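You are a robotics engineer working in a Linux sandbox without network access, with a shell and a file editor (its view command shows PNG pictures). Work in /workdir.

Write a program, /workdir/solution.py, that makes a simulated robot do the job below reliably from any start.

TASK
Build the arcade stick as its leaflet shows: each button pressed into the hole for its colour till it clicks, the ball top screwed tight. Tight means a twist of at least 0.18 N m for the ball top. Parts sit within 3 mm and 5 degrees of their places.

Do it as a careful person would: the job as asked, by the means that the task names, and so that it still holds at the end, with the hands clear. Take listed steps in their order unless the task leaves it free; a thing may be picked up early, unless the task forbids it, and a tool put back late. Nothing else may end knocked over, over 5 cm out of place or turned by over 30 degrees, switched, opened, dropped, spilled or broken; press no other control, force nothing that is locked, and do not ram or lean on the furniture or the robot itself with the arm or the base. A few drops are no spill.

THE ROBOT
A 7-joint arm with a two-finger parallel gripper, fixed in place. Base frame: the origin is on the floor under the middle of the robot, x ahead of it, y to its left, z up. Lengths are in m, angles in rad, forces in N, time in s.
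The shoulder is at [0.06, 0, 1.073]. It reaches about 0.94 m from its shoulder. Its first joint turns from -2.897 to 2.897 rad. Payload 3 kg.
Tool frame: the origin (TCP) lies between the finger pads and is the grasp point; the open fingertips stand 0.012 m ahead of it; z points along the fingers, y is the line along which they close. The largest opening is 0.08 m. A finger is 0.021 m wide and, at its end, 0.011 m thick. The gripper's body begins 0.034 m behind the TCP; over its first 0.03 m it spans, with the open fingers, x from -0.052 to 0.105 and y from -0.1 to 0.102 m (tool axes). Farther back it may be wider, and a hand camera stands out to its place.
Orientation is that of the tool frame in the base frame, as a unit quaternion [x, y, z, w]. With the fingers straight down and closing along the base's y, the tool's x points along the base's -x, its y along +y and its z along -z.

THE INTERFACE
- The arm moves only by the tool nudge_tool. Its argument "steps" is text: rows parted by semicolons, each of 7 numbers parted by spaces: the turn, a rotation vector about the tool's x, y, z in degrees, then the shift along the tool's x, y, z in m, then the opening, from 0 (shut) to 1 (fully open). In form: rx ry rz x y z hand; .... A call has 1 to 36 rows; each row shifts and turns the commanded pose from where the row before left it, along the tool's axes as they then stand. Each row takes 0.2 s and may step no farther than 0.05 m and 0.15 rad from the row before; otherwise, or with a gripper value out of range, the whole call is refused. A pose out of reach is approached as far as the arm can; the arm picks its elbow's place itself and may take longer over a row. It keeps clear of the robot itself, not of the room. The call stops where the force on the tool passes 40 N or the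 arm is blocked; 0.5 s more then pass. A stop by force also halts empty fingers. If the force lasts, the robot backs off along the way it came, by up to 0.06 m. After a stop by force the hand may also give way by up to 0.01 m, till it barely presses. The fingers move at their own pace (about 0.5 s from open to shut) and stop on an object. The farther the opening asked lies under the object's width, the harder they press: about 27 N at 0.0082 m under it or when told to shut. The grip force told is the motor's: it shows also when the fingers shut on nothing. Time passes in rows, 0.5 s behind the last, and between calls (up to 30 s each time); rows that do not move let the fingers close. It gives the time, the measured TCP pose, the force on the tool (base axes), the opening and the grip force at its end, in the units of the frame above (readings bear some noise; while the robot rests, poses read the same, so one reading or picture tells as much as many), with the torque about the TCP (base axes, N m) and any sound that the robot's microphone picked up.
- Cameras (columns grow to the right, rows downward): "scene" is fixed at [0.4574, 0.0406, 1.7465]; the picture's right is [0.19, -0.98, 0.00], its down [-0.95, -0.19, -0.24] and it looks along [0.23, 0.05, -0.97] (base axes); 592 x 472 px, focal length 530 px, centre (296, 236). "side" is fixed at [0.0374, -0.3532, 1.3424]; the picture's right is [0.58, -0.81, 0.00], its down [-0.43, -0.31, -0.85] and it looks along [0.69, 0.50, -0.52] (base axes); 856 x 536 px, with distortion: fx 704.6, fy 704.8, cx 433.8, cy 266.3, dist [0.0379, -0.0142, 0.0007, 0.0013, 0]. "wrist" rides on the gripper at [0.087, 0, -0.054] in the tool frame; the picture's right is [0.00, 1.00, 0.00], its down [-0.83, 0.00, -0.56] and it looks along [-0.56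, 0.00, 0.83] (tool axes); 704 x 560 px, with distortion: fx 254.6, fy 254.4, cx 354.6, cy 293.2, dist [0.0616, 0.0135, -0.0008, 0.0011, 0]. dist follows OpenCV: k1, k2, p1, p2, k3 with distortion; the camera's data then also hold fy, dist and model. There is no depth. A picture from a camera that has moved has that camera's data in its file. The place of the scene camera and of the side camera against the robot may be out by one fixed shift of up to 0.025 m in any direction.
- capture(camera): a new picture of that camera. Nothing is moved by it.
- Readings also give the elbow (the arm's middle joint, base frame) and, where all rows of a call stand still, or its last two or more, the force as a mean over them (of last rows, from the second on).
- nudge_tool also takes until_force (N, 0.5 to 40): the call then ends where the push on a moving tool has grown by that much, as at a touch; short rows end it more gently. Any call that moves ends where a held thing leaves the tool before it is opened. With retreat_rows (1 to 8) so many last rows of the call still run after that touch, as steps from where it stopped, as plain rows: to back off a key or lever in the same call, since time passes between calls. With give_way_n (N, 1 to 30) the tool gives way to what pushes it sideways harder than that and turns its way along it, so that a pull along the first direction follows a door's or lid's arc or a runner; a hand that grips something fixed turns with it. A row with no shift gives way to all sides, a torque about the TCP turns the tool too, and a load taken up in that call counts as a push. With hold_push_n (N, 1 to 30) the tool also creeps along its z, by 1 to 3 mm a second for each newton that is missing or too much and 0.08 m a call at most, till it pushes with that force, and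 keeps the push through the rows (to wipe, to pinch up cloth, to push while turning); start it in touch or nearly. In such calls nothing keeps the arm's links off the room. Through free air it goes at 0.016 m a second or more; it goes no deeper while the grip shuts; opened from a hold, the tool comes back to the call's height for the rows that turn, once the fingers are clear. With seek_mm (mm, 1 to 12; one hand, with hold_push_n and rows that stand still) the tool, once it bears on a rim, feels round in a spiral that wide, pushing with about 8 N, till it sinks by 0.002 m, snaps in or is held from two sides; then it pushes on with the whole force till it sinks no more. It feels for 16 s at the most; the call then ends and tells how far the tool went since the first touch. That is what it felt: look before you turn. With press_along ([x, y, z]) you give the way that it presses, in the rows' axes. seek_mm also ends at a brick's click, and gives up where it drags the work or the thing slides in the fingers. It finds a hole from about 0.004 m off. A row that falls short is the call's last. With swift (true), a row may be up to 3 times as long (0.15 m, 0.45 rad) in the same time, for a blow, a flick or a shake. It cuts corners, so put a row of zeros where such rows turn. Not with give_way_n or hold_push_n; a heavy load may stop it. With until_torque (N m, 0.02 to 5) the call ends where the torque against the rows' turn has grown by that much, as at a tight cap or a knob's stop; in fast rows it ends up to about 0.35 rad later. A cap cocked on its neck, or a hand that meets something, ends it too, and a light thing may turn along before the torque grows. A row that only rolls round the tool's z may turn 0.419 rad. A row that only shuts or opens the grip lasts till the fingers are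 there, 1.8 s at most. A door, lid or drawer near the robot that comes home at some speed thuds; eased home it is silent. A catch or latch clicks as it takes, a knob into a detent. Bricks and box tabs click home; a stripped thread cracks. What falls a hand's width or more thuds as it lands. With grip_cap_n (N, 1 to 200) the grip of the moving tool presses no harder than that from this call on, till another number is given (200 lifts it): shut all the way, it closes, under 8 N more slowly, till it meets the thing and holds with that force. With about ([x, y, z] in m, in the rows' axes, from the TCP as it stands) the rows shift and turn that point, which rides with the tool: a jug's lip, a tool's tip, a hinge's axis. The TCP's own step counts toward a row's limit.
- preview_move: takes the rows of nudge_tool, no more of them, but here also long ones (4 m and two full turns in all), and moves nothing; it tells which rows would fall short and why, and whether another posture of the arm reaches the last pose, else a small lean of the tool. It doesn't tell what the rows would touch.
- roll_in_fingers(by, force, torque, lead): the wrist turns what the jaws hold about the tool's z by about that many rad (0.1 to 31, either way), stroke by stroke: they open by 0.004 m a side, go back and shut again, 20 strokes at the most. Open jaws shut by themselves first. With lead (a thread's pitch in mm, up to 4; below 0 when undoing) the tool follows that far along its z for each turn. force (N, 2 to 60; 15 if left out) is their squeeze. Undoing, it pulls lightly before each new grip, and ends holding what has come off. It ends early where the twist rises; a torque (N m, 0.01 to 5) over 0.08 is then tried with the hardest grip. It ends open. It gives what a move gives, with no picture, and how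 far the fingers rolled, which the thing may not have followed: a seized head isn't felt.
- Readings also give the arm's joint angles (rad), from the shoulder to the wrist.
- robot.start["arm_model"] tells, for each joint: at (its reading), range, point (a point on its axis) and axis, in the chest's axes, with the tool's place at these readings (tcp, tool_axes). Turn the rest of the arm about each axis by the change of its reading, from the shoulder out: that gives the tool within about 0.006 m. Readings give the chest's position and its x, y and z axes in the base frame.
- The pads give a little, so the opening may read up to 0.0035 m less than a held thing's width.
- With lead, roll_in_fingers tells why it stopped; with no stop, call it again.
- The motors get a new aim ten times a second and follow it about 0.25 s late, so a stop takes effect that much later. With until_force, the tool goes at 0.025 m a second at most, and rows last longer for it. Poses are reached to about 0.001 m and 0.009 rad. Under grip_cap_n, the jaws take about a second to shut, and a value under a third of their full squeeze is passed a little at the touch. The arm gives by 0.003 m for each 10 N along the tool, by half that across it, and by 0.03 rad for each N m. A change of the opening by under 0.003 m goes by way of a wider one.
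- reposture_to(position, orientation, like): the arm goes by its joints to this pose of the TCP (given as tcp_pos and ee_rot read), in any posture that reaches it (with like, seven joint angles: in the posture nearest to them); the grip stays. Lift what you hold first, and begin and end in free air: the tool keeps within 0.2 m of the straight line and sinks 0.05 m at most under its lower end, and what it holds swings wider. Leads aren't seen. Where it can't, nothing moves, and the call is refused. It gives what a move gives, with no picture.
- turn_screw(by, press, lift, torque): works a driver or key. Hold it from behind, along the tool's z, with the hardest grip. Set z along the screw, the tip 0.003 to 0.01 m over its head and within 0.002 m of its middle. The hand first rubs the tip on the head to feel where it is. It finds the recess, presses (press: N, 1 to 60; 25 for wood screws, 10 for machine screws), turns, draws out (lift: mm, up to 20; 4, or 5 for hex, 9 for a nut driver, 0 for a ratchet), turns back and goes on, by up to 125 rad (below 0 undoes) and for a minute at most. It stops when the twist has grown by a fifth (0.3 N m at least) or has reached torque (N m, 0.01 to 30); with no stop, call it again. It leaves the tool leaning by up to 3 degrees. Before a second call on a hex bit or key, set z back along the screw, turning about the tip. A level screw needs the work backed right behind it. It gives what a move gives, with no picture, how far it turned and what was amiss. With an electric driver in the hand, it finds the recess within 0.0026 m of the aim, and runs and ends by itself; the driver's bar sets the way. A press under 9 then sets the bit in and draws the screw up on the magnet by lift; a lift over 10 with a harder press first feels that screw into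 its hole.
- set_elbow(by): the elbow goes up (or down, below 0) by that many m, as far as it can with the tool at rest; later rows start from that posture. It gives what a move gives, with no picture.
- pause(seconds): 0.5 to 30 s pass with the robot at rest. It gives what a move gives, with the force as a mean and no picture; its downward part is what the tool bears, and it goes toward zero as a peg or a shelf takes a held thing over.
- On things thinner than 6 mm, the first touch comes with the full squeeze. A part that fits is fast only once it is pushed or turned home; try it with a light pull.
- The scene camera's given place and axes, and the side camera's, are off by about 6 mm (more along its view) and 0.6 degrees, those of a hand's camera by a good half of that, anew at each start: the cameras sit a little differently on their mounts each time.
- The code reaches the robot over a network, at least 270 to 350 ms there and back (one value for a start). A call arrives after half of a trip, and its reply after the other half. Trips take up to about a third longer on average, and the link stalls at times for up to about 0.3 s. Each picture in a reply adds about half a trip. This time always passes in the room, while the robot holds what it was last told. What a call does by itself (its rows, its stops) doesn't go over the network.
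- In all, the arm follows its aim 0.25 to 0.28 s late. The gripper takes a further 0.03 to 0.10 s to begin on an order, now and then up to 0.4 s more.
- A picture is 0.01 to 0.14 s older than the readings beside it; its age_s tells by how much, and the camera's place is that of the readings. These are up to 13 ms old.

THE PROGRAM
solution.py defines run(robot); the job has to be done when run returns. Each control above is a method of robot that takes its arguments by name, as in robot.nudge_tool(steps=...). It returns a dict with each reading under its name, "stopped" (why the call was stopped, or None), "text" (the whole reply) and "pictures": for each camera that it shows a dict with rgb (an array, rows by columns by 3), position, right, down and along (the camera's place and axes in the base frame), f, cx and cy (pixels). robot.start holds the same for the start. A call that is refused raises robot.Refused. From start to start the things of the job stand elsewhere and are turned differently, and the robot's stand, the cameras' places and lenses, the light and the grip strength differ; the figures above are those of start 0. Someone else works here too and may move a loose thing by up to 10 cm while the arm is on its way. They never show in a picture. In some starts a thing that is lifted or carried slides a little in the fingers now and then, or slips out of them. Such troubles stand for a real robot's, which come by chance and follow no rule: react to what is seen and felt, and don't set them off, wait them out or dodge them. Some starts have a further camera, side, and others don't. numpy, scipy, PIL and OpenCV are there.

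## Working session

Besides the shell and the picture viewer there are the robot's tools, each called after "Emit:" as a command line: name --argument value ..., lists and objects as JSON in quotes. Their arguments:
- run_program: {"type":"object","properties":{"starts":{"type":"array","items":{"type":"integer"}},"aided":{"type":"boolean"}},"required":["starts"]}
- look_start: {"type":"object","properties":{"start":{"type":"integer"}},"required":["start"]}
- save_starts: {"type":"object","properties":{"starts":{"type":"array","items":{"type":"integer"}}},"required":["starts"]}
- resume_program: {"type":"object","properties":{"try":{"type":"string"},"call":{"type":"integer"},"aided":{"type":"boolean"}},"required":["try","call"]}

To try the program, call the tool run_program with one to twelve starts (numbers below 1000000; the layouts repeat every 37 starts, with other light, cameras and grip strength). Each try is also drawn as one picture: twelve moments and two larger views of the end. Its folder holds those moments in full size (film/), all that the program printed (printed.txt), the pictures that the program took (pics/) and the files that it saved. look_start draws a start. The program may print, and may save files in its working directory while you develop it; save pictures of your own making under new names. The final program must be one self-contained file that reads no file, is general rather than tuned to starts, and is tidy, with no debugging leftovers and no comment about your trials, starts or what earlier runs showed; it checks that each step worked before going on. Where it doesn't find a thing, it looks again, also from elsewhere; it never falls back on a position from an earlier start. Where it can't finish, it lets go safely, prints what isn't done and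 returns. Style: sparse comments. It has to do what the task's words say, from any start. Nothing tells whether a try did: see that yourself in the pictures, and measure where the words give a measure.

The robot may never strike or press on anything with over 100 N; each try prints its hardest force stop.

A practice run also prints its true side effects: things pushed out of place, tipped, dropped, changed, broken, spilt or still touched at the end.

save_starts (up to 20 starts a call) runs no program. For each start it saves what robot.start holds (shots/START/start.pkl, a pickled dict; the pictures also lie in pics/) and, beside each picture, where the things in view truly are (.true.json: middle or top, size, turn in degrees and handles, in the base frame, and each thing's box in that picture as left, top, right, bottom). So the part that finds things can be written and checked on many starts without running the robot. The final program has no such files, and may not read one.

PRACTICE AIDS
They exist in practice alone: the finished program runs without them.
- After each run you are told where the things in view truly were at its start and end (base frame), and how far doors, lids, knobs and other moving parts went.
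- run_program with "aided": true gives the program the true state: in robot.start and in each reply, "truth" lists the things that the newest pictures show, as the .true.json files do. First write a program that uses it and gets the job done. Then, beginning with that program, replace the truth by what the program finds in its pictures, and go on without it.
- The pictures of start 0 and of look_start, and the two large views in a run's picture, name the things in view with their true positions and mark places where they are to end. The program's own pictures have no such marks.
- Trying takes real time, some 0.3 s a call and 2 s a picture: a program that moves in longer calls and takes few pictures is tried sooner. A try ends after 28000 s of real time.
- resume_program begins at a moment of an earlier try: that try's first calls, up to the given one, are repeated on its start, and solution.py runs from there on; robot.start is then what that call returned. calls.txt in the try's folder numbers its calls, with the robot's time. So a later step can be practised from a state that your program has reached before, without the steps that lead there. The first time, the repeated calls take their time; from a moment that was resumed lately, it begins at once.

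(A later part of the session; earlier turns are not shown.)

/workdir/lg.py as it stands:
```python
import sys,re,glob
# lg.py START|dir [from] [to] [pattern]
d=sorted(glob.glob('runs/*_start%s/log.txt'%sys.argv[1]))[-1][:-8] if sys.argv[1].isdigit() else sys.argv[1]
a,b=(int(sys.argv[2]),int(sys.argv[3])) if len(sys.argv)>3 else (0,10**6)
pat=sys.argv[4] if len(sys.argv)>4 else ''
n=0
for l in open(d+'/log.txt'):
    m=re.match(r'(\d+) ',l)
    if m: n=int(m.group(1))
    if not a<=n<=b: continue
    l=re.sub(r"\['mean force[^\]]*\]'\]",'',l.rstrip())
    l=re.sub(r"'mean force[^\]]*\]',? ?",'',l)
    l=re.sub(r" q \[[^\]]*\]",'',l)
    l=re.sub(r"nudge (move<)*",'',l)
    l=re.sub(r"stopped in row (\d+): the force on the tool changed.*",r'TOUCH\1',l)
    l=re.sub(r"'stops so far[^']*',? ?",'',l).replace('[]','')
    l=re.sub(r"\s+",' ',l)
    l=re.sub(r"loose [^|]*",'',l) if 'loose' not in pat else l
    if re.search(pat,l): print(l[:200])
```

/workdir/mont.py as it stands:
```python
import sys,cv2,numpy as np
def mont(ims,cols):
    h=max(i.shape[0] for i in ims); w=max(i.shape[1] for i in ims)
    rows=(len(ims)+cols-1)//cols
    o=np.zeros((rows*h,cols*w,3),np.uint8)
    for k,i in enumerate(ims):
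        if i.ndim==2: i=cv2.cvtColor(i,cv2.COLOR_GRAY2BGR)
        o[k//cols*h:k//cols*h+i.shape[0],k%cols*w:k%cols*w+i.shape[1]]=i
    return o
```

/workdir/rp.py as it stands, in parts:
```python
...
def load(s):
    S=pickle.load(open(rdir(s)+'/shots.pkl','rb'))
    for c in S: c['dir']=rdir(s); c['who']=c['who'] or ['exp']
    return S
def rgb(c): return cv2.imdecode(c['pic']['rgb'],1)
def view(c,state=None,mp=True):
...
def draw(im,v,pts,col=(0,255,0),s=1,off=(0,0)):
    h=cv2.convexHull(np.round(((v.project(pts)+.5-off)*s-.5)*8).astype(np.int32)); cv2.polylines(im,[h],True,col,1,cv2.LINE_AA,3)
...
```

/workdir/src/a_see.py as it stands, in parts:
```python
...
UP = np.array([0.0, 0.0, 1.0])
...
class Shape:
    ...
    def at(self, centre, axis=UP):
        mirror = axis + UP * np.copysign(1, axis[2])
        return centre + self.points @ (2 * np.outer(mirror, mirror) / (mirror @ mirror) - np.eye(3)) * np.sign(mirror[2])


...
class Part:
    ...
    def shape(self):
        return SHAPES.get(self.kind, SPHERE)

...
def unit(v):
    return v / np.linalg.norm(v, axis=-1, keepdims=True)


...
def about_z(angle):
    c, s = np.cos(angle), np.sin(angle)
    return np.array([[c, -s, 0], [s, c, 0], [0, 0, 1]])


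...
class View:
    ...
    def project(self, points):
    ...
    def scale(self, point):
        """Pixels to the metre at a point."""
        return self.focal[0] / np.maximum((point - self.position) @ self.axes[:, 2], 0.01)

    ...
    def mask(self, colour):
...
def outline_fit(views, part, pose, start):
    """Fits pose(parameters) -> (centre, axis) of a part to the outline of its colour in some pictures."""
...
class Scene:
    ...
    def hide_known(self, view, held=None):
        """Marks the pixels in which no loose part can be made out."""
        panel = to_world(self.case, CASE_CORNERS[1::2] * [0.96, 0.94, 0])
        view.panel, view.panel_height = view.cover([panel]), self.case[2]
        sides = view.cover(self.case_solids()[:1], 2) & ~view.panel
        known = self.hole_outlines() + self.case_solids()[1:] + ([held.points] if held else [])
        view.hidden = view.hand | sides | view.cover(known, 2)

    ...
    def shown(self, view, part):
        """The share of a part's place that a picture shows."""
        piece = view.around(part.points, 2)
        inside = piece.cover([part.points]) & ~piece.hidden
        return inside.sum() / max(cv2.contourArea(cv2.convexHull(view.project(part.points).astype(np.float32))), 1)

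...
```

Emit:
run_program --starts '[38,46,49,50,55,66,69]' --aided true

```text
start 38: the program ran to its end; ended at 620 s after 123 calls; force stops 0; side effects: none; picture: runs/036_start38/film.png
truly, at the start (base frame, m): arcade stick case middle [0.551, 0.174, 0.786], turned -12.0 degrees; shaft sleeve middle [0.336, 0.428, 0.754], turned -54.0 degrees; dust washer middle [0.639, 0.437, 0.763], turned -74.0 degrees; arcade button middle [0.386, 0.383, 0.753], turned 100.0 degrees; arcade button middle [0.351, 0.2, 0.753], turned -160.0 degrees; arcade button middle [0.642, 0.587, 0.753], turned -119.0 degrees; arcade button middle [0.418, 0.535, 0.753], turned 43.0 degrees; arcade button middle [0.395, 0.446, 0.753], turned -135.0 degrees; arcade button middle [0.477, 0.459, 0.753], turned -155.0 degrees; arcade button middle [0.321, 0.303, 0.753], turned 129.0 degrees; arcade button middle [0.386, 0.6, 0.753], turned 5.0 degrees; small start button middle [0.492, 0.546, 0.753], turned -64.0 degrees; ball top middle [0.567, 0.506, 0.756], turned -106.0 degrees
truly, at the end (base frame, m): arcade stick case middle [0.551, 0.174, 0.786], turned -12.0 degrees; shaft sleeve middle [0.336, 0.428, 0.754], turned -54.0 degrees; dust washer middle [0.639, 0.437, 0.763], turned -74.0 degrees; arcade button middle [0.386, 0.383, 0.753], turned 100.0 degrees; arcade button middle [0.351, 0.2, 0.753], turned -160.0 degrees; arcade button middle [0.642, 0.587, 0.753], turned -119.0 degrees; arcade button middle [0.418, 0.535, 0.753], turned 43.0 degrees; arcade button middle [0.395, 0.446, 0.753], turned -135.0 degrees; arcade button middle [0.477, 0.459, 0.753], turned -155.0 degrees; arcade button middle [0.321, 0.303, 0.753], turned 129.0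 degrees; arcade button middle [0.386, 0.6, 0.753], turned 5.0 degrees; small start button middle [0.659, 0.164, 0.786], turned 14.0 degrees; ball top middle [0.567, 0.506, 0.756], turned -106.0 degrees; processor middle [0.383, -0.19, 0.76], turned -90.0 degrees; thumb nut middle [0.375, -0.138, 0.762], turned -90.0 degrees; water block middle [0.503, -0.175, 0.767], turned -90.0 degrees
again@45: DROP start case
Stopped: no start part can be found.
Not done: start button, teal button, orange button, purple button, yellow button, purple button, yellow button, teal button, orange button, sleeve, washer, ball
calls 123 pics 56 simt 620.2 cpu 338

start 46: the program ran to its end; ended at 1547 s after 357 calls; force stops 0; side effects: none; picture: runs/036_start46/film.png
truly, at the start (base frame, m): arcade stick case middle [0.429, 0.206, 0.786], turned -88.0 degrees; shaft sleeve middle [0.675, 0.454, 0.754], turned 1.0 degrees; dust washer middle [0.609, 0.44, 0.763], turned -92.0 degrees; arcade button middle [0.395, 0.605, 0.753], turned -138.0 degrees; arcade button middle [0.433, 0.483, 0.753], turned 141.0 degrees; arcade button middle [0.701, 0.403, 0.753], turned 153.0 degrees; arcade button middle [0.345, 0.45, 0.753], turned -51.0 degrees; arcade button middle [0.404, 0.546, 0.753], turned -82.0 degrees; arcade button middle [0.54, 0.425, 0.753], turned -84.0 degrees; arcade button middle [0.599, 0.604, 0.753], turned -64.0 degrees; arcade button middle [0.524, 0.511, 0.753], turned 163.0 degrees; small start button middle [0.373, 0.395, 0.753], turned -7.0 degrees; ball top middle [0.605, 0.24, 0.756], turned -138.0 degrees; memory stick middle [0.498, -0.031, 0.769], turned -90.0 degrees; thumb nut middle [0.375, -0.03, 0.762], turned -90.0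 degrees; memory stick middle [0.498, -0.081, 0.769], turned -90.0 degrees
truly, at the end (base frame, m): arcade stick case middle [0.429, 0.206, 0.786], turned -88.0 degrees; shaft sleeve middle [0.675, 0.454, 0.754], turned 1.0 degrees; dust washer middle [0.609, 0.44, 0.763], turned -92.0 degrees; arcade button middle [0.395, 0.605, 0.753], turned -138.0 degrees; arcade button middle [0.433, 0.483, 0.753], turned 141.0 degrees; arcade button middle [0.701, 0.403, 0.753], turned 153.0 degrees; arcade button middle [0.345, 0.45, 0.753], turned -51.0 degrees; arcade button middle [0.404, 0.546, 0.753], turned -82.0 degrees; arcade button middle [0.54, 0.425, 0.753], turned -84.0 degrees; arcade button middle [0.599, 0.604, 0.753], turned -64.0 degrees; arcade button middle [0.524, 0.511, 0.753], turned 163.0 degrees; small start button middle [0.495, 0.24, 0.803], turned -48.0 degrees; ball top middle [0.605, 0.24, 0.756], turned -138.0 degrees; peg stand middle [0.609, 0.445, 0.753], turned -92.0 degrees; memory stick middle [0.498, -0.031, 0.769], turned -90.0 degrees; thumb nut middle [0.375, -0.03, 0.762], turned -90.0 degrees
again@45: DROP start case
again@81: the fingers missed the part
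again@118: the button does not click
again@188: the fingers missed the part
again@225: the button does not click
again@267: the fingers missed the part
again@304: the button does not click
again@356: the button does not click
Stopped: the button does not click.
Not done: start button, teal button, orange button, purple button, yellow button, purple button, yellow button, teal button, orange button, sleeve, washer, ball
calls 357 pics 113 simt 1547.0 cpu 552

start 49: the program ran to its end; ended at 1315 s after 293 calls; force stops 0; side effects: none; picture: runs/036_start49/film.png
truly, at the start (base frame, m): arcade stick case middle [0.353, 0.386, 0.786], turned -42.0 degrees; shaft sleeve middle [0.178, 0.66, 0.754], turned -77.0 degrees; dust washer middle [0.253, 0.716, 0.763], turned -45.0 degrees; arcade button middle [0.084, 0.621, 0.753], turned 134.0 degrees; arcade button middle [0.158, 0.464, 0.753], turned 134.0 degrees; arcade button middle [0.158, 0.551, 0.753], turned 177.0 degrees; arcade button middle [0.0, 0.619, 0.753], turned 55.0 degrees; arcade button middle [0.071, 0.493, 0.753], turned -67.0 degrees; arcade button middle [0.492, 0.499, 0.753], turned -165.0 degrees; arcade button middle [0.024, 0.557, 0.753], turned 147.0 degrees; arcade button middle [0.134, 0.797, 0.753], turned 136.0 degrees; small start button middle [0.126, 0.402, 0.753], turned -173.0 degrees; ball top middle [0.107, 0.703, 0.756], turned -170.0 degrees; leaflet middle [0.502, 0.755, 0.873], turned -43.0 degrees; memory stick middle [0.516, 0.259, 0.769], turned -45.0 degrees; peg stand middle [0.249, 0.72, 0.753], turned -45.0 degrees
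truly, at the end (base frame, m): arcade stick case middle [0.353, 0.386, 0.786], turned -42.0 degrees; shaft sleeve middle [0.178, 0.66, 0.754], turned -77.0 degrees; dust washer middle [0.253, 0.716, 0.763], turned -45.0 degrees; arcade button middle [0.084, 0.621, 0.753], turned 134.0 degrees; arcade button middle [0.158, 0.464, 0.753], turned 134.0 degrees; arcade button middle [0.158, 0.551, 0.753], turned 177.0 degrees; arcade button middle [0.0, 0.619, 0.753], turned 55.0 degrees; arcade button middle [0.073, 0.492, 0.753], turned -66.0 degrees; arcade button middle [0.492, 0.499, 0.753], turned -165.0 degrees; arcade button middle [0.023, 0.558, 0.753], turned 146.0 degrees; arcade button middle [0.134, 0.797, 0.753], turned 136.0 degrees; small start button middle [0.374, 0.457, 0.799], turned 8.0 degrees; ball top middle [0.107, 0.703, 0.756], turned -170.0 degrees; memory stick middle [0.516, 0.259, 0.769], turned -45.0 degrees; glue stick middle [0.643, 0.453, 0.788], turned -45.0 degrees; thumb nut middle [0.428, 0.173, 0.762], turned -45.0 degrees
again@45: DROP start desk
again@73: the fingers missed the part
again@99: the fingers missed the part
again@130: the fingers missed the part
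again@156: the fingers missed the part
again@193: the fingers missed the part
again@235: the button does not click
again@292: the button does not click
Stopped: the button does not click.
Not done: start button, teal button, orange button, purple button, yellow button, purple button, yellow button, teal button, orange button, sleeve, washer, ball
calls 293 pics 104 simt 1315.1 cpu 491

start 50: the program ran to its end; ended at 610 s after 120 calls; force stops 0; side effects: none; picture: runs/036_start50/film.png
truly, at the start (base frame, m): arcade stick case middle [0.479, 0.179, 0.786], turned 12.0 degrees; shaft sleeve middle [0.543, 0.488, 0.754], turned -159.0 degrees; dust washer middle [0.62, 0.435, 0.763], turned -90.0 degrees; arcade button middle [0.618, 0.595, 0.753], turned 99.0 degrees; arcade button middle [0.496, 0.51, 0.753], turned -23.0 degrees; arcade button middle [0.552, 0.58, 0.753], turned 125.0 degrees; arcade button middle [0.413, 0.484, 0.753], turned 12.0 degrees; arcade button middle [0.343, 0.539, 0.753], turned 153.0 degrees; arcade button middle [0.679, 0.581, 0.753], turned -94.0 degrees; arcade button middle [0.41, 0.56, 0.753], turned -57.0 degrees; arcade button middle [0.433, 0.388, 0.753], turned -78.0 degrees; small start button middle [0.532, 0.403, 0.753], turned 49.0 degrees; ball top middle [0.486, 0.593, 0.756], turned -112.0 degrees
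truly, at the end (base frame, m): arcade stick case middle [0.479, 0.179, 0.786], turned 12.0 degrees; shaft sleeve middle [0.543, 0.488, 0.754], turned -159.0 degrees; dust washer middle [0.62, 0.435, 0.763], turned -90.0 degrees; arcade button middle [0.618, 0.595, 0.753], turned 99.0 degrees; arcade button middle [0.496, 0.51, 0.753], turned -23.0 degrees; arcade button middle [0.552, 0.58, 0.753], turned 125.0 degrees; arcade button middle [0.413, 0.484, 0.753], turned 12.0 degrees; arcade button middle [0.343, 0.539, 0.753], turned 153.0 degrees; arcade button middle [0.679, 0.581, 0.753], turned -94.0 degrees; arcade button middle [0.41, 0.56, 0.753], turned -57.0 degrees; arcade button middle [0.433, 0.388, 0.753], turned -78.0 degrees; small start button middle [0.48, 0.187, 0.786], turned 26.0 degrees; ball top middle [0.486, 0.593, 0.756], turned -112.0 degrees; thumb nut middle [0.375, -0.066, 0.762], turned -90.0 degrees; thumb nut middle [0.375, -0.03, 0.762], turned -90.0 degrees; thumb nut middle [0.375, -0.102, 0.762], turned -90.0 degrees
again@43: DROP start case
Stopped: no start part can be found.
Not done: start button, teal button, orange button, purple button, yellow button, purple button, yellow button, teal button, orange button, sleeve, washer, ball
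calls 120 pics 54 simt 609.6 cpu 327

start 55: the program ran to its end; ended at 632 s after 121 calls; force stops 0; side effects: none; picture: runs/036_start55/film.png
truly, at the start (base frame, m): arcade stick case middle [0.397, 0.365, 0.786], turned -35.0 degrees; shaft sleeve middle [0.536, 0.514, 0.754], turned -112.0 degrees; dust washer middle [0.3, 0.703, 0.763], turned -47.0 degrees; arcade button middle [0.107, 0.663, 0.753], turned -163.0 degrees; arcade button middle [0.27, 0.554, 0.753], turned -14.0 degrees; arcade button middle [0.261, 0.638, 0.753], turned -176.0 degrees; arcade button middle [0.151, 0.595, 0.753], turned -154.0 degrees; arcade button middle [0.202, 0.669, 0.753], turned 4.0 degrees; arcade button middle [0.171, 0.731, 0.753], turned -109.0 degrees; arcade button middle [0.08, 0.555, 0.753], turned 144.0 degrees; arcade button middle [0.189, 0.514, 0.753], turned -176.0 degrees; small start button middle [0.283, 0.823, 0.753], turned 86.0 degrees; ball top middle [0.455, 0.617, 0.756], turned 151.0 degrees; thumb nut middle [0.499, 0.173, 0.762], turned -45.0 degrees; thumb nut middle [0.524, 0.148, 0.762], turned -45.0 degrees; thumb nut middle [0.549, 0.122, 0.762], turned -45.0 degrees
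truly, at the end (base frame, m): arcade stick case middle [0.397, 0.365, 0.786], turned -35.0 degrees; shaft sleeve middle [0.536, 0.514, 0.754], turned -112.0 degrees; dust washer middle [0.3, 0.703, 0.763], turned -47.0 degrees; arcade button middle [0.107, 0.663, 0.753], turned -163.0 degrees; arcade button middle [0.27, 0.554, 0.753], turned -14.0 degrees; arcade button middle [0.261, 0.638, 0.753], turned -176.0 degrees; arcade button middle [0.151, 0.595, 0.753], turned -154.0 degrees; arcade button middle [0.202, 0.669, 0.753], turned 4.0 degrees; arcade button middle [0.171, 0.731, 0.753], turned -109.0 degrees; arcade button middle [0.08, 0.555, 0.753], turned 144.0 degrees; arcade button middle [0.189, 0.514, 0.753], turned -176.0 degrees; small start button middle [0.409, 0.333, 0.795], turned 123.0 degrees; ball top middle [0.455, 0.617, 0.756], turned 151.0 degrees; thumb nut middle [0.575, 0.097, 0.762], turned -45.0 degrees; processor middle [0.617, 0.066, 0.76], turned -45.0 degrees; thumb nut middle [0.549, 0.122, 0.762], turned -45.0 degrees
again@46: DROP start case
Stopped: no start part can be found.
Not done: start button, teal button, orange button, purple button, yellow button, purple button, yellow button, teal button, orange button, sleeve, washer, ball
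calls 121 pics 52 simt 631.4 cpu 353

start 66: the program ran to its end; ended at 2182 s after 494 calls; force stops 2, the hardest at 40 N; side effects: none; picture: runs/036_start66/film.png
truly, at the start (base frame, m): arcade stick case middle [0.463, 0.11, 0.786], turned -90.0 degrees; shaft sleeve middle [0.698, 0.386, 0.754], turned 46.0 degrees; dust washer middle [0.618, 0.335, 0.763], turned -90.0 degrees; arcade button middle [0.325, 0.195, 0.753], turned 30.0 degrees; arcade button middle [0.397, 0.347, 0.753], turned -90.0 degrees; arcade button middle [0.685, 0.225, 0.753], turned -148.0 degrees; arcade button middle [0.462, 0.448, 0.753], turned -69.0 degrees; arcade button middle [0.363, 0.412, 0.753], turned 145.0 degrees; arcade button middle [0.525, 0.433, 0.753], turned -47.0 degrees; arcade button middle [0.393, 0.296, 0.753], turned 83.0 degrees; arcade button middle [0.451, 0.295, 0.753], turned -109.0 degrees; small start button middle [0.615, 0.102, 0.753], turned -49.0 degrees; ball top middle [0.585, 0.472, 0.756], turned 92.0 degrees; thumb nut middle [0.375, -0.13, 0.762], turned -90.0 degrees; memory stick middle [0.498, -0.131, 0.769], turned -90.0 degrees; thumb nut middle [0.375, -0.166, 0.762], turned -90.0 degrees
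truly, at the end (base frame, m): arcade stick case middle [0.459, 0.111, 0.786], turned -88.0 degrees; shaft sleeve middle [0.448, 0.196, 0.808], turned 51.0 degrees; dust washer middle [0.448, 0.196, 0.795], turned -58.0 degrees; arcade button middle [0.442, 0.046, 0.789], turned 34.0 degrees; arcade button middle [0.48, 0.076, 0.789], turned -155.0 degrees; arcade button middle [0.426, 0.115, 0.789], turned -144.0 degrees; arcade button middle [0.441, 0.082, 0.789], turned -81.0 degrees; arcade button middle [0.481, 0.04, 0.789], turned 103.0 degrees; arcade button middle [0.476, 0.004, 0.789], turned -45.0 degrees; arcade button middle [0.465, 0.109, 0.789], turned 32.0 degrees; arcade button middle [0.437, 0.01, 0.789], turned 148.0 degrees; small start button middle [0.524, 0.145, 0.789], turned -72.0 degrees; ball top middle [0.448, 0.196, 0.838], turned 135.0 degrees; peg stand middle [0.618, 0.34, 0.753], turned -90.0 degrees; memory stick middle [0.498, -0.131, 0.769], turned -90.0 degrees; leaflet middle [0.83, 0.237, 0.873], turned -91.0 degrees
again@45: DROP start case
again@103: DROP teal desk
again@157: DROP orange desk
again@218: DROP purple desk
again@414: DROP washer case
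The arcade stick is built.
calls 494 pics 135 simt 2180.9 cpu 662

start 69: the program ran to its end; ended at 3612 s after 801 calls; force stops 0; side effects: none; picture: runs/036_start69/film.png
truly, at the start (base frame, m): arcade stick case middle [0.463, 0.16, 0.786], turned -90.0 degrees; shaft sleeve middle [0.563, 0.55, 0.754], turned 58.0 degrees; dust washer middle [0.595, 0.413, 0.763], turned -90.0 degrees; arcade button middle [0.344, 0.411, 0.753], turned -170.0 degrees; arcade button middle [0.305, 0.292, 0.753], turned 20.0 degrees; arcade button middle [0.695, 0.352, 0.753], turned 149.0 degrees; arcade button middle [0.508, 0.354, 0.753], turned -63.0 degrees; arcade button middle [0.361, 0.356, 0.753], turned 178.0 degrees; arcade button middle [0.465, 0.51, 0.753], turned -46.0 degrees; arcade button middle [0.668, 0.532, 0.753], turned 170.0 degrees; arcade button middle [0.686, 0.12, 0.753], turned -11.0 degrees; small start button middle [0.406, 0.43, 0.753], turned 29.0 degrees; ball top middle [0.679, 0.424, 0.756], turned -5.0 degrees; graphics card middle [0.621, -0.179, 0.805], turned -90.0 degrees; memory stick middle [0.498, -0.131, 0.769], turned -90.0 degrees; memory stick middle [0.498, -0.081, 0.769], turned -90.0 degrees
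truly, at the end (base frame, m): arcade stick case middle [0.462, 0.16, 0.786], turned -90.0 degrees; shaft sleeve middle [0.432, 0.43, 0.747], turned -30.0 degrees; dust washer middle [0.595, 0.413, 0.763], turned -90.0 degrees; arcade button middle [0.468, 0.158, 0.789], turned -170.0 degrees; arcade button middle [0.482, 0.125, 0.789], turned -18.0 degrees; arcade button middle [0.429, 0.165, 0.789], turned 147.0 degrees; arcade button middle [0.475, 0.053, 0.789], turned -62.0 degrees; arcade button middle [0.481, 0.089, 0.789], turned 133.0 degrees; arcade button middle [0.443, 0.132, 0.789], turned -46.0 degrees; arcade button middle [0.442, 0.096, 0.789], turned 131.0 degrees; arcade button middle [0.436, 0.06, 0.789], turned 40.0 degrees; small start button middle [0.528, 0.192, 0.789], turned 11.0 degrees; ball top middle [0.679, 0.424, 0.756], turned -5.0 degrees; peg stand middle [0.595, 0.418, 0.753], turned -90.0 degrees; leaflet middle [0.841, 0.273, 0.873], turned -89.0 degrees
again@45: DROP start desk
again@120: DROP orange case
again@138: the button does not click
again@325: DROP sleeve case
again@499: the part cannot be stood up
again@697: the part cannot be stood up
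Stopped: too long for practice.
Not done: sleeve, washer, ball
calls 801 pics 230 simt 3611.9 cpu 1175
```

```bash
cd /workdir && python lg.py 69 326 500 'STRAY|SETBACK|pick<|let_go|LOOK.*held|near sleeve|plan.*pitch' | grep -v "plan.* 9[358]0\.[0-9] \|1040" | cut -c1-150 | sed 's/gaps.*//; s/case [A-Za-z]* \[[^|]*//; s/F \[.*w/w/' | uniq | head -110
```

```text
 plan [462.2 161.2 980.3] spin -0 pitch 0 legs 4 
 plan [461.9 160.8 950.3] spin -60 pitch 0 legs 4 
 plan [462.4 160.9 950.3] spin 60 pitch 0 legs 4 
 plan [462.3 160.9 950.3] spin 180 pitch 0 legs 4 
 STRAY sleeve [-74.2 16.7 6.1] [479.5 234.8 799.9] match 0.82 tilt 87 err[ 0.5 0.8 -1.1] tilt90
 plan [484.5 238.9 810.7] spin 190 pitch -15 legs 4 
 | near sleeve [479.5 234.8 799.9] err[ 0.5 0.8 -1.1] tilt90
 plan [484.5 238.9 810.7] spin 190 pitch -15 legs 4 
 | near sleeve [479.5 234.8 799.9] err[ 0.5 0.8 -1.1] tilt90
 plan [484.5 238.9 810. ] spin 190 pitch -10 legs 4 
 | near sleeve [479.5 234.8 799.9] err[ 0.5 0.8 -1.1] tilt90
 plan [484.5 238.9 810. ] spin 190 pitch -10 legs 4 
 | near sleeve [479.5 234.8 799.9] err[ 0.5 0.8 -1.1] tilt90
 plan [484.5 238.9 810. ] spin 190 pitch -10 legs 4 
348 pick<pick_upright<bring t1510 rows 2 [484.7 238.6 807.9] w12.8 
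 plan [434.2 437.2 757.5] spin 191 pitch -5 legs 4 
352 LOOK #98 ['set_down', 'pick_upright'] cpu471 held sleeve err[ 1.5 1.9 -1.6] tilt94
 plan [434.2 437.2 757.5] spin 191 pitch -5 legs 4 
356 let_go<set_down<pick_upright t1557 rows 2 [435.1 437.5 755.1] w21.1 
 | near sleeve [432.2 432.4 747.3] err[1.2 1.4 0.3] tilt90
 plan [435.5 438. 758.1] spin 190 pitch -25 legs 4 
 | near sleeve [432.2 432.4 747.3] err[1.2 1.4 0.3] tilt90
 plan [435.5 438. 758.1] spin 190 pitch -25 legs 4 
 | near sleeve [432.2 432.4 747.3] err[1.2 1.4 0.3] tilt90
 plan [435.5 438. 758.1] spin 190 pitch -25 legs 4 
365 pick<pick_upright<bring t1592 rows 2 [434.5 436.1 756.7] w13.0 
 plan [433.5 435.9 756.7] spin 190 pitch -25 legs 4 
368 LOOK #102 ['set_down', 'pick_upright'] cpu496 held sleeve err[ 1.3 3.1 -0.8] tilt90
 plan [433.5 435.9 756.7] spin 190 pitch -25 legs 4 
372 let_go<set_down<pick_upright t1633 rows 2 [432.9 436.2 757. ] w20.9 
 | near sleeve [430.5 432.6 747.6] err[0.5 0.6 0.6] tilt90
 plan [292. 345.9 940.3] spin 0 pitch 0 legs 4 
 | near sleeve [292. 345.9 754.3] err[-138. -86.1 7.3] tilt90
 plan [432.9 437.7 758.1] spin 190 pitch -25 legs 4 
 | near sleeve [430.4 432.6 747.3] err[0.4 0.6 0.3] tilt90
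 plan [433.7 438.2 758.1] spin 190 pitch -25 legs 4 
 | near sleeve [430.4 432.6 747.3] err[0.4 0.6 0.3] tilt90
 plan [433.7 438.2 758.1] spin 190 pitch -25 legs 4 
384 pick<pick_upright<bring t1683 rows 2 [433. 436.7 757.8] w13.1 
 plan [433.7 436.4 757.8] spin 191 pitch -25 legs 4 
387 LOOK #107 ['set_down', 'pick_upright'] cpu521 held sleeve err[ 2. 2.2 -0.7] tilt91
 plan [433.7 436.4 757.8] spin 191 pitch -25 legs 4 
391 let_go<set_down<pick_upright t1724 rows 2 [434.7 436.3 757.5] w21.0 
 | near sleeve [432.8 432.7 747.3] err[0.8 1.7 0.3] tilt90
 plan [436.1 438.3 758.1] spin 190 pitch -25 legs 4 
 | near sleeve [432.8 432.7 747.3] err[0.8 1.7 0.3] tilt90
 plan [436.1 438.3 758.1] spin 190 pitch -25 legs 4 
 | near sleeve [432.8 432.7 747.3] err[0.8 1.7 0.3] tilt90
 plan [436.1 438.3 758.1] spin 190 pitch -25 legs 4 
399 pick<pick_upright<bring t1746 rows 2 [435.5 436.1 759.1] w13.0 
 plan [433.5 435.9 759.1] spin 190 pitch -25 legs 4 
402 LOOK #111 ['set_down', 'pick_upright'] cpu545 held sleeve err[ 1.9 3.5 -1. ] tilt90
 plan [433.5 436. 759.1] spin 190 pitch -25 legs 4 
406 let_go<set_down<pick_upright t1787 rows 2 [433.3 435.7 758.5] w21.2 
 | near sleeve [430.7 432.7 746.7] err[ 0.7 1.7 -0.3] tilt90
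 plan [292. 345.9 940.3] spin 0 pitch 0 legs 4 
 | near sleeve [292. 345.9 754.3] err[-138. -85.1 7.3] tilt90
 plan [432.5 436.2 758.1] spin 191 pitch -25 legs 4 
 | near sleeve [433.4 437.2 754.3] err[3.4 6.2 7.3] tilt90
 plan [433.4 437.2 940.3] spin 0 pitch 0 legs 4 
 | near sleeve [429.9 431.2 747.3] err[-0.1 0.2 0.3] tilt90
 plan [429.9 431.2 940.3] spin 60 pitch 0 legs 4 
 | near sleeve [430.4 431.1 747.3] err[0.4 0.1 0.3] tilt90
 plan [433.7 436.7 758.1] spin 190 pitch -25 legs 4 
 | near sleeve [430.3 431.5 747.3] err[0.3 0.5 0.3] tilt90
 plan [433.6 437.1 758.1] spin 190 pitch -25 legs 4 
 | near sleeve [430.3 431.5 747.3] err[0.3 0.5 0.3] tilt90
 plan [433.6 437.1 758.1] spin 190 pitch -25 legs 4 
424 pick<pick_upright<bring t1868 rows 2 [433.5 434.8 757.3] w13.0 
 plan [433.5 436.1 757.3] spin 191 pitch -25 legs 4 
427 LOOK #119 ['set_down', 'pick_upright'] cpu582 held sleeve err[ 1.2 2.3 -1.6] tilt90
 plan [433.5 436. 757.3] spin 190 pitch -25 legs 4 
431 let_go<set_down<pick_upright t1910 rows 2 [433.6 435.5 756.4] w21.1 
 | near sleeve [431.3 431.7 746.5] err[ 0.3 0.7 -0.5] tilt90
 plan [367.6 276.9 940.3] spin 0 pitch 0 legs 4 
 | near sleeve [367.6 276.9 747.3] err[ -63.4 -154.1 0.3] tilt90
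 plan [426.2 424.3 940.3] spin 0 pitch 0 legs 4 
 | near sleeve [430.7 431.3 747.3] err[-0.3 0.3 0.3] tilt90
 plan [430.7 431.3 940.3] spin 60 pitch 0 legs 4 
 | near sleeve [430.7 431.3 747.3] err[-0.3 0.3 0.3] tilt90
 plan [434. 436.9 758.1] spin 190 pitch -25 legs 4 
 | near sleeve [431.1 431.9 747.3] err[0.1 0.9 0.3] tilt90
 plan [434.5 437.4 758.1] spin 189 pitch -25 legs 4 
 | near sleeve [431.1 431.9 747.3] err[0.1 0.9 0.3] tilt90
 plan [434.5 437.4 758.1] spin 189 pitch -25 legs 4 
447 pick<pick_upright<bring t1979 rows 2 [433.1 436. 759.7] w13.2 
 plan [433.7 436. 759.8] spin 189 pitch -25 legs 4 
450 LOOK #126 ['set_down', 'pick_upright'] cpu619 held sleeve err[ 1.7 2.2 -1.1] tilt91
 plan [433.7 436. 759.8] spin 189 pitch -25 legs 4 
454 let_go<set_down<pick_upright t2021 rows 2 [433.7 435.3 759. ] w21.2 
 | near sleeve [431.2 431.5 746.5] err[ 0.2 1.5 -0.5] tilt90
 plan [367.6 276.9 940.3] spin 0 pitch 0 legs 4 
 | near sleeve [367.6 276.9 747.3] err[ -63.4 -153.1 0.3] tilt90
 plan [426.6 423. 940.3] spin 0 pitch 0 legs 4 
 | near sleeve [431.1 430.4 747.3] err[0.1 0.4 0.3] tilt90
 plan [431.1 430.4 940.3] spin 60 pitch 0 legs 4 
 | near sleeve [431.5 430.4 747.3] err[0.5 0.4 0.3] tilt90
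 plan [434.8 436. 758.1] spin 190 pitch -25 legs 4 
 | near sleeve [431.4 430.6 747.3] err[0.4 0.6 0.3] tilt90
 plan [434.8 436.1 758.1] spin 189 pitch -25 legs 4 
 | near sleeve [431.4 430.6 747.3] err[0.4 0.6 0.3] tilt90
 plan [434.8 436.1 758.1] spin 189 pitch -25 legs 4 
470 pick<pick_upright<bring t2082 rows 2 [435.2 434.4 760.6] w13.0 
 plan [434.1 436.6 760.6] spin 188 pitch -25 legs 4 
473 LOOK #133 ['set_down', 'pick_upright'] cpu650 held sleeve err[ 1.5 2.2 -0. ] tilt91
 plan [434.1 436.6 760.6] spin 188 pitch -25 legs 4 
477 let_go<set_down<pick_upright t2119 rows 2 [434.4 437.2 760.5] w20.9 
 | near sleeve [432.5 433.3 747.3] err[1.5 1.3 0.3] tilt90
482 set_e regroup<pick<pick_upright t2135 rows 1 [ 561.2 202.1 1039.2] w20.9 ['out of reach, approached as far as the arm
483 repos regroup<pick<pick_upright t2138 rows 1 [ 561.3 202.1 1039.2] w20.9
```

```bash
cd /workdir && python lg.py 49 46 293 'STRAY|SETBACK|pick<|let_go|LOOK.*held|near start|plan.*pitch' | grep -v "plan.* 9[3458]0\.[0-9]\] \|1040" | cut -c1-150 | sed 's/gaps.*//; s/case [A-Za-z]* \[[^|]*//; s/F \[.*w/w/; s/legs.*//' | uniq | head -90
```

```text
 STRAY start None
 | near start [ 47.3 513.1 753.3] err[-1.7 -2.9 0.3] tilt83
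 plan [ 47.3 513.1 766.8] spin 44 pitch 0 
 | near start [ 48.2 514.1 753.3] err[-0.8 -1.9 0.3] tilt83
 plan [ 48.2 514.1 766.8] spin 44 pitch 0 
 | near start [ 48.7 514. 753.3] err[-0.3 -2. 0.3] tilt83
 plan [ 48.7 514. 766.8] spin 44 pitch 0 
72 pick<pick_upright<bring t290 rows 2 [ 48.6 513.4 766.1] w29.7 
73 pick<pick_upright<bring t291 rows 2 [ 48.5 513.4 766.1] w37.4 
!!!! SETBACK the fingers missed the part
 | near start [ 47.5 512.9 753.3] err[-0.5 -2.1 0.3] tilt83
 STRAY start None
 plan [ 47.5 512.9 766.8] spin 224 pitch 0 
 | near start [ 46.8 514.9 753.3] err[-1.2 -0.1 0.3] tilt83
 plan [ 46.8 514.9 766.8] spin 224 pitch 0 
 | near start [ 45.2 517.2 753.3] err[-2.8 2.2 0.3] tilt83
 plan [ 45.2 517.2 766.8] spin 224 pitch 0 
98 pick<pick_upright<bring t417 rows 2 [ 46.6 515.6 765.9] w29.7 
99 pick<pick_upright<bring t418 rows 2 [ 46.6 515.6 765.9] w37.6 
!!!! SETBACK the fingers missed the part
 | near start [ 46.7 514.7 753.3] err[-1.3 0.7 0.3] tilt83
 STRAY start None
121 set_e regroup<pick<pick_upright t515 rows 1 [ 387.8 430.6 1039.1] w37.6 ['out of reach, approached as far as the arm can:
122 repos regroup<pick<pick_upright t517 rows 1 [ 387.8 430.6 1039.1] w37.6
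 plan [ 46.7 514.7 766.8] spin 44 pitch -25 
 | near start [ 48.4 512.5 753.3] err[ 0.4 -1.5 0.3] tilt83
 plan [ 48.4 512.5 766.8] spin 44 pitch -25 
 | near start [ 48.4 512.5 753.3] err[ 0.4 -1.5 0.3] tilt83
 plan [ 48.4 512.5 766.8] spin 44 pitch -25 
129 pick<pick_upright<bring t554 rows 2 [ 47.8 512.6 767.6] w29.0 
130 pick<pick_upright<bring t556 rows 2 [ 47.8 512.6 767.6] w37.7 
!!!! SETBACK the fingers missed the part
 | near start [ 47.7 511.4 753.3] err[-0.3 -1.6 0.3] tilt83
 STRAY start None
 plan [ 47.7 511.4 766.8] spin 224 pitch 25 
 | near start [ 46.3 513.8 753.3] err[-1.7 0.8 0.3] tilt83
 plan [ 46.3 513.8 766.8] spin 224 pitch 25 
 | near start [ 46.3 513.8 753.3] err[-1.7 0.8 0.3] tilt83
 plan [ 46.3 513.8 766.8] spin 224 pitch 25 
155 pick<pick_upright<bring t674 rows 2 [ 46. 514.1 767.3] w29.5 
156 pick<pick_upright<bring t676 rows 2 [ 46.1 514.1 767.4] w37.4 
!!!! SETBACK the fingers missed the part
 | near start [ 46.3 513.3 753.3] err[-1.7 0.3 0.3] tilt83
 STRAY start None
178 repos regroup<pick<pick_upright t768 rows 1 [ 387.4 429.5 1039.1] w37.4
 plan [ 46.3 513.3 766.8] spin 51 pitch 25 
 | near start [ 46.3 513.3 753.3] err[-1.7 0.3 0.3] tilt83
 plan [ 46.3 513.3 766.8] spin 51 pitch 25 
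 | near start [ 47.5 511.1 753.3] err[-0.5 -1.9 0.3] tilt83
 plan [ 47.5 511.1 766.8] spin 51 pitch 25 
 | near start [ 47.5 511.1 753.3] err[-0.5 -1.9 0.3] tilt83
 plan [ 47.5 511.1 766.8] spin 51 pitch 25 
 | near start [ 47.6 511.3 753.3] err[-0.4 -1.7 0.3] tilt83
 plan [ 47.6 511.3 766.8] spin 51 pitch 25 
192 pick<pick_upright<bring t847 rows 2 [ 48.6 510.3 767. ] w29.9 
193 pick<pick_upright<bring t848 rows 2 [ 48.6 510.3 767. ] w37.7 
!!!! SETBACK the fingers missed the part
 | near start [ 47.3 510.9 753.3] err[-0.7 -1.1 0.3] tilt83
 STRAY start None
 plan [ 47.3 510.9 766.8] spin 74 pitch 0 
 | near start [ 47.6 511.8 753.3] err[-0.4 -0.2 0.3] tilt83
 plan [ 47.6 511.8 766.8] spin 73 pitch 0 
 | near start [ 48.3 512.3 753.3] err[0.3 0.3 0.3] tilt83
 plan [ 48.3 512.3 766.8] spin 74 pitch -5 
 | near start [ 47.8 511.8 753.3] err[-0.2 -0.2 0.3] tilt83
 plan [ 47.8 511.8 766.8] spin 74 pitch -5 
 | near start [ 47.8 511.8 753.3] err[-0.2 -0.2 0.3] tilt83
 plan [ 47.8 511.8 766.8] spin 74 pitch -5 
223 pick<pick_upright<bring t989 rows 2 [ 46.4 511.3 768.6] w25.4 
 plan [371.5 456.8 811.2] spin 109 pitch -5 
226 LOOK #85 ['line_up', 'line_up'] cpu383 held start err[ 3.8 -0.2 -0.6] tilt76
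 plan [371.4 457.2 811.2] spin 109 pitch -5 
228 LOOK #86 ['line_up', 'line_up'] cpu385 held start err[ 3.6 -0.5 -0.3] tilt76
 plan [371. 457. 811.2] spin 109 pitch -5 
231 let_go<insert<bring t1032 rows 2 [375.3 454. 818. ] w31.2 
 plan [372.2 456.7 817.9] spin 110 pitch 0 
!!!! SETBACK the button does not click
 STRAY start None
 plan [373. 457. 814.4] spin 177 pitch 0 
 | near start [373. 457. 800.9] err[-0. 2. -2.1] tilt96
 plan [373. 457. 814.4] spin 177 pitch 0 
 | near start [373. 457. 800.9] err[-0. 2. -2.1] tilt96
 plan [373. 457. 814.4] spin 177 pitch 0 
254 pick<pick_upright<bring t1120 rows 2 [373.5 456.8 806.3] w28.9 
 plan [ 96.5 561.8 758.7] spin 139 pitch -0 
258 LOOK #94 ['set_down', 'pick_upright'] cpu423 held start err[-0.8 1.1 -3.2] tilt92
 plan [ 96.5 561.8 758.7] spin 139 pitch -0 
262 let_go<set_down<pick_upright t1167 rows 2 [ 96. 561.6 756.3] w37.2 
 | near start [ 95.9 561.5 750.9] err[12.9 13.5 -2.1] tilt83
 | near start [ 82.6 549.2 753.3] err[-0.4 1.2 0.3] tilt83
```

```bash
cd /workdir && python lg.py 46 46 230 'STRAY|SETBACK|pick<|let_go|LOOK.*held|near start|plan.*pitch|press_home' | grep -v "plan.* 9[3458]0\.[0-9]\] \|1040" | cut -c1-150 | sed 's/gaps.*//; s/case [A-Za-z]* \[[^|]*//; s/F \[.*w/w/; s/legs.*//' | uniq | head -70
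```

```text
 STRAY start [-87.9 -25.1 10.4] [401.3 294. 804.1] match 0.92 tilt 0 err[ 1.3 -0. -2.9] tilt83
 plan [401.3 294. 817.6] spin 168 pitch 0 
 | near start [401.3 294. 804.1] err[ 1.3 -0. -2.9] tilt83
 plan [401.3 294. 817.6] spin 169 pitch 0 
 | near start [401.3 294. 804.1] err[ 1.3 -0. -2.9] tilt83
 plan [401.3 294. 817.6] spin 168 pitch 0 
64 pick<pick_upright<bring t242 rows 2 [402.4 293.5 806. ] w29.4 
 plan [637.9 110.1 755. ] spin 169 pitch 0 
68 LOOK #26 ['set_down', 'pick_upright'] cpu107 held start err[ 1. 0.4 -2.9] tilt83
 plan [637.9 110.1 755. ] spin 169 pitch 0 
72 let_go<set_down<pick_upright t292 rows 2 [638.4 109.8 752.3] w37.3 
 | near start [636.4 108.7 753.1] err[0.4 0.7 0.1] tilt83
 plan [636.4 108.7 766.6] spin 169 pitch 0 
 | near start [636.5 109. 753.1] err[0.5 1. 0.1] tilt83
 plan [636.5 109. 766.6] spin 169 pitch 0 
 | near start [635.9 108.9 753.1] err[-0.1 0.9 0.1] tilt83
 plan [635.9 108.9 766.6] spin 169 pitch 0 
80 pick<pick_upright<bring t328 rows 2 [638.6 109.3 778.2] w0.0 
81 pick<pick_upright<bring t330 rows 2 [638.6 109.2 778.7] w38.0 
!!!! SETBACK the fingers missed the part
 | near start [625.5 100.5 753.1] err[0.5 0.5 0.1] tilt83
 STRAY start None
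 plan [623.8 100.1 766.6] spin 139 pitch 0 
 | near start [625. 100.4 753.1] err[0. 0.4 0.1] tilt83
 plan [625. 100.4 766.6] spin 139 pitch 0 
 | near start [625.6 100.3 753.1] err[0.6 0.3 0.1] tilt83
 plan [625.6 100.3 766.6] spin 139 pitch 0 
106 pick<pick_upright<bring t441 rows 2 [624.5 99.6 764.2] w25.7 
 plan [494.3 240.8 810.8] spin 120 pitch -0 
109 LOOK #40 ['line_up', 'line_up'] cpu180 held start err[ 4.9 -3. -0.6] tilt82
 plan [493.6 240.8 810.8] spin 120 pitch -0 
111 LOOK #41 ['line_up', 'line_up'] cpu183 held start err[ 5.3 -3.1 -0.7] tilt82
 plan [493.2 240.5 810.8] spin 120 pitch -0 
114 let_go<insert<bring t477 rows 2 [496.2 238.2 809.4] w31.6 
 plan [493.7 240.2 817.7] spin 120 pitch 0 
116 press_home t482 rows 4 [493.5 240.4 833.9] w0.0 
117 feel<press_home t485 rows 34 [494.5 239.9 827.6] w0.0 ["TOUCH10
118 press_home t486 rows 3 [493.4 241.2 844.1] w0.0 
!!!! SETBACK the button does not click
 STRAY start None
 plan [493.7 240.7 814.2] spin 180 pitch 0 
 | near start [493.7 240.7 800.7] err[ 1.7 -1.3 0.7] tilt128
 plan [493.7 240.7 814.2] spin 180 pitch 0 
 | near start [493.7 240.7 800.7] err[ 1.7 -1.3 0.7] tilt128
 plan [493.7 240.7 814.2] spin 180 pitch 0 
137 pick<pick_upright<bring t566 rows 2 [494.6 238.6 806. ] w25.3 
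 plan [636.9 110.1 758.4] spin 184 pitch -0 
141 LOOK #49 ['set_down', 'pick_upright'] cpu224 held start err[-0.6 1. -8.4] tilt168
 plan [636.9 110.1 758.4] spin 184 pitch -0 
145 let_go<set_down<pick_upright t613 rows 2 [636.6 110. 755.5] w33.7 
 | near start [639.6 111.5 752.9] err[ 0.6 0.5 -0.1] tilt180
 | near start [637.3 111. 753.1] err[-1.7 0. 0.1] tilt180
 plan [637.3 111. 766.6] spin 60 pitch 0 
 | near start [639. 110.2 753.1] err[ 0. -0.8 0.1] tilt180
 plan [639. 110.2 766.6] spin 60 pitch 0 
 | near start [639. 110.2 753.1] err[ 0. -0.8 0.1] tilt180
 plan [639. 110.2 766.6] spin 60 pitch 0 
159 pick<pick_upright<bring t675 rows 2 [638.4 110.2 765.6] w22.6 
160 pick<pick_upright<bring t677 rows 2 [638.5 110.2 765.6] w38.6 
 plan [639. 110.2 758.3] spin 60 pitch 50 
 | near start [639. 110.2 753.1] err[ 0. -0.8 0.1] tilt180
 plan [639. 110.2 758.3] spin 60 pitch 50 
 | near start [639. 110.2 753.1] err[ 0. -0.8 0.1] tilt180
 plan [639. 110.2 758.3] spin 60 pitch 50 
167 pick<pick_upright<bring t711 rows 2 [640. 107.7 759. ] w25.4 
 plan [642.6 107. 756.9] spin 140 pitch -10 
170 LOOK #57 ['set_down', 'pick_upright'] cpu273 held start err[-0.2 1.1 -1.8] tilt120
 plan [642.6 107. 756.9] spin 140 pitch -10 
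174 let_go<set_down<pick_upright t752 rows 2 [642.8 109.5 756. ] w33.2 
 | near start [648. 102.1 753.1] err[ 0. -0.9 0.1] tilt83
```

```bash
cd /workdir && for f in $(grep -l "SETBACK the part slipped" runs/*/log.txt); do echo "== $f"; grep -B2 "SETBACK the part slipped" $f | grep -v "^--\|SETBACK" | sed 's/q \[[^]]*\]//; s/F \[[^]]*\]//; s/gaps.*//' | cut -c1-230; done | head -70; ls runs | wc -l
```

```text
== runs/025_start10/log.txt
370 nudge pick<pick_upright<bring t1413 rows 2 [477.6 520.8 760.2]  Mz 0.02 w32.9  ['mean force: [0.18, -0.23, 0.01]'] 
371 nudge move<move<pick t1416 rows 7 [476.8 521.6 881.4]  Mz 0.01 w0.0  ['mean force: [-0.43, -0.26, 0.3]', 'heard: thud', 'stopped in row 7: the held thing left the tool; the commanded pose is now the measured one'] stopped in r
423 nudge pick<pick_upright<bring t1616 rows 2 [485.1 512.5 760.5]  Mz 0.03 w33.4  ['mean force: [-0.06, -0.09, 2.55]'] 
424 nudge move<move<pick t1619 rows 7 [484.  512.  878.7]  Mz -0.01 w0.2  ['mean force: [-0.22, 0.13, 0.03]', 'heard: thud', 'stopped in row 7: the held thing left the tool; the commanded pose is now the measured one'] stopped in 
== runs/031_start205/log.txt
    plan [466.6 113.6 810.4] spin 2 pitch 0 legs 4 
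116 nudge move<move<line_up t420 rows 12 [482.1 217.5 878.7]  Mz -0.01 w0.0  ['heard: thud', 'stopped in row 8: the held thing left the tool; the commanded pose is now the measured one'] stopped in row 8: the held thing left the t
== runs/032_start3/log.txt
    plan [454.7 416.  764.1] spin 13 pitch 5 legs 4 
112 nudge move<feel<set_down t482 rows 36 [454.3 417.1 817.5]  Mz -0.01 w0.0  ['stopped in row 34: the held thing left the tool; the commanded pose is now the measured one'] stopped in row 34: the held thing left the tool; the com
== runs/033_start32/log.txt
    plan [482.4  88.7 811.5] spin 63 pitch 0 legs 4 
115 nudge move<move<line_up t472 rows 13 [484.5  88.  882. ]  Mz 0.0 w0.0  ['mean force: [0.1, -1.15, -0.08]', 'stopped in row 13: the held thing left the tool; the commanded pose is now the measured one'] stopped in row 13: the h
== runs/034_start4/log.txt
    plan [407.2 449.7 761. ] spin 128 pitch 49 legs 4 
467 nudge move<move<set_down t1732 rows 16 [500.6 238.3 881.4]  Mz 0.09 w0.1  ['stopped in row 3: the held thing left the tool; the commanded pose is now the measured one'] stopped in row 3: the held thing left the tool; the comma
== runs/035_start22/log.txt
193 nudge pick<pick_upright<bring t785 rows 2 [500.1 618.3 767.4]  Mz 0.02 w31.5  ['mean force: [0.05, 0.05, 0.28]'] 
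194 nudge move<move<pick t787 rows 6 [500.7 617.5 878.5]  Mz 0.04 w0.1  ['mean force: [0.04, -0.35, 0.36]', 'heard: thud'] 
    plan [349.8 495.4 760.8] spin 90 pitch 50 legs 4 
256 nudge move<move<set_down t1078 rows 7 [348.8 494.  880.6]  Mz -0.02 w0.1  ['mean force: [0.07, 0.07, 0.08]', 'heard: thud'] 
== runs/035_start74/log.txt
153 nudge pick<pick_upright<bring t649 rows 2 [771.8 268.  767.4]  Mz 0.0 w31.4  ['mean force: [0.16, -0.13, 0.09]'] 
154 nudge move<move<pick t651 rows 6 [773.4 268.4 878.9]  Mz -0.02 w0.1  ['mean force: [-0.2, -0.25, 0.3]', 'stopped in row 6: the held thing left the tool; the commanded pose is now the measured one'] stopped in row 6: the held t
111
```

```bash
cd /workdir && cat > d22.py <<'EOF'
from rp import *
ims=[]
for s,rng in ((49,range(20,84)),(46,range(26,60))):
    S=load(s); n=0
    for i in rng:
        c=S[i]
        T=[a for a in c['truth'] if a['name'].startswith('small')]
        if not T or c['held']: continue
        ce=np.array(T[0]['centre']); sc,v=view(c); sc.hide_known(v)
        if ce[2]>.77 or v.scale(ce)<1300 or sc.shown(v,Part('start',ce))<.9: continue
        part=Part('start',ce); shape=part.shape; floor=sc.desk
        up=outline_fit([v],part,lambda x:(np.append(x,floor+shape.height/2),UP),ce[:2])
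        def lying(x):
            axis=unit(about_z(x[2]*50)[:,0]+shape.lean*UP)
            return np.append(x[:2],floor-shape.at(0,axis)[:,2].min()),axis
        fa=max((outline_fit([v],part,lying,np.append(up.centre[:2],t)) for t in np.radians(np.arange(0,360,60))/50),key=lambda f:f.match)
        u=v.project(ce); r=int(.028*v.scale(ce)); x0,y0=int(u[0])-r,int(u[1])-r
        if x0<0 or y0<0 or x0+2*r>704: continue
        k=170/(2*r)
        im=cv2.resize(np.clip(rgb(c)[y0:y0+2*r,x0:x0+2*r,::-1]*1.6,0,255).astype(np.uint8),(170,170),interpolation=cv2.INTER_CUBIC)
        im2=cv2.resize((v.mask('black')[y0:y0+2*r,x0:x0+2*r,None]*np.array([160,160,160])).astype(np.uint8),(170,170),interpolation=cv2.INTER_NEAREST)
        draw(im2,v,up.points,(0,255,0),k,(x0,y0)); draw(im2,v,fa.points,(0,0,255),k,(x0,y0))
        cv2.putText(im,'%d #%d t%d'%(s,i,T[0]['tilt']),(2,12),0,.45,(255,0,0),1); cv2.putText(im2,'u%.2f l%.2f'%(up.match,fa.match),(2,12),0,.45,(0,255,255),1)
        ims.append(np.hstack([im,im2])); n+=1
        if n==12: break
cv2.imwrite('v/a.png',mont(ims[:24],4))
EOF
python d22.py
```

```text
(no output)
```

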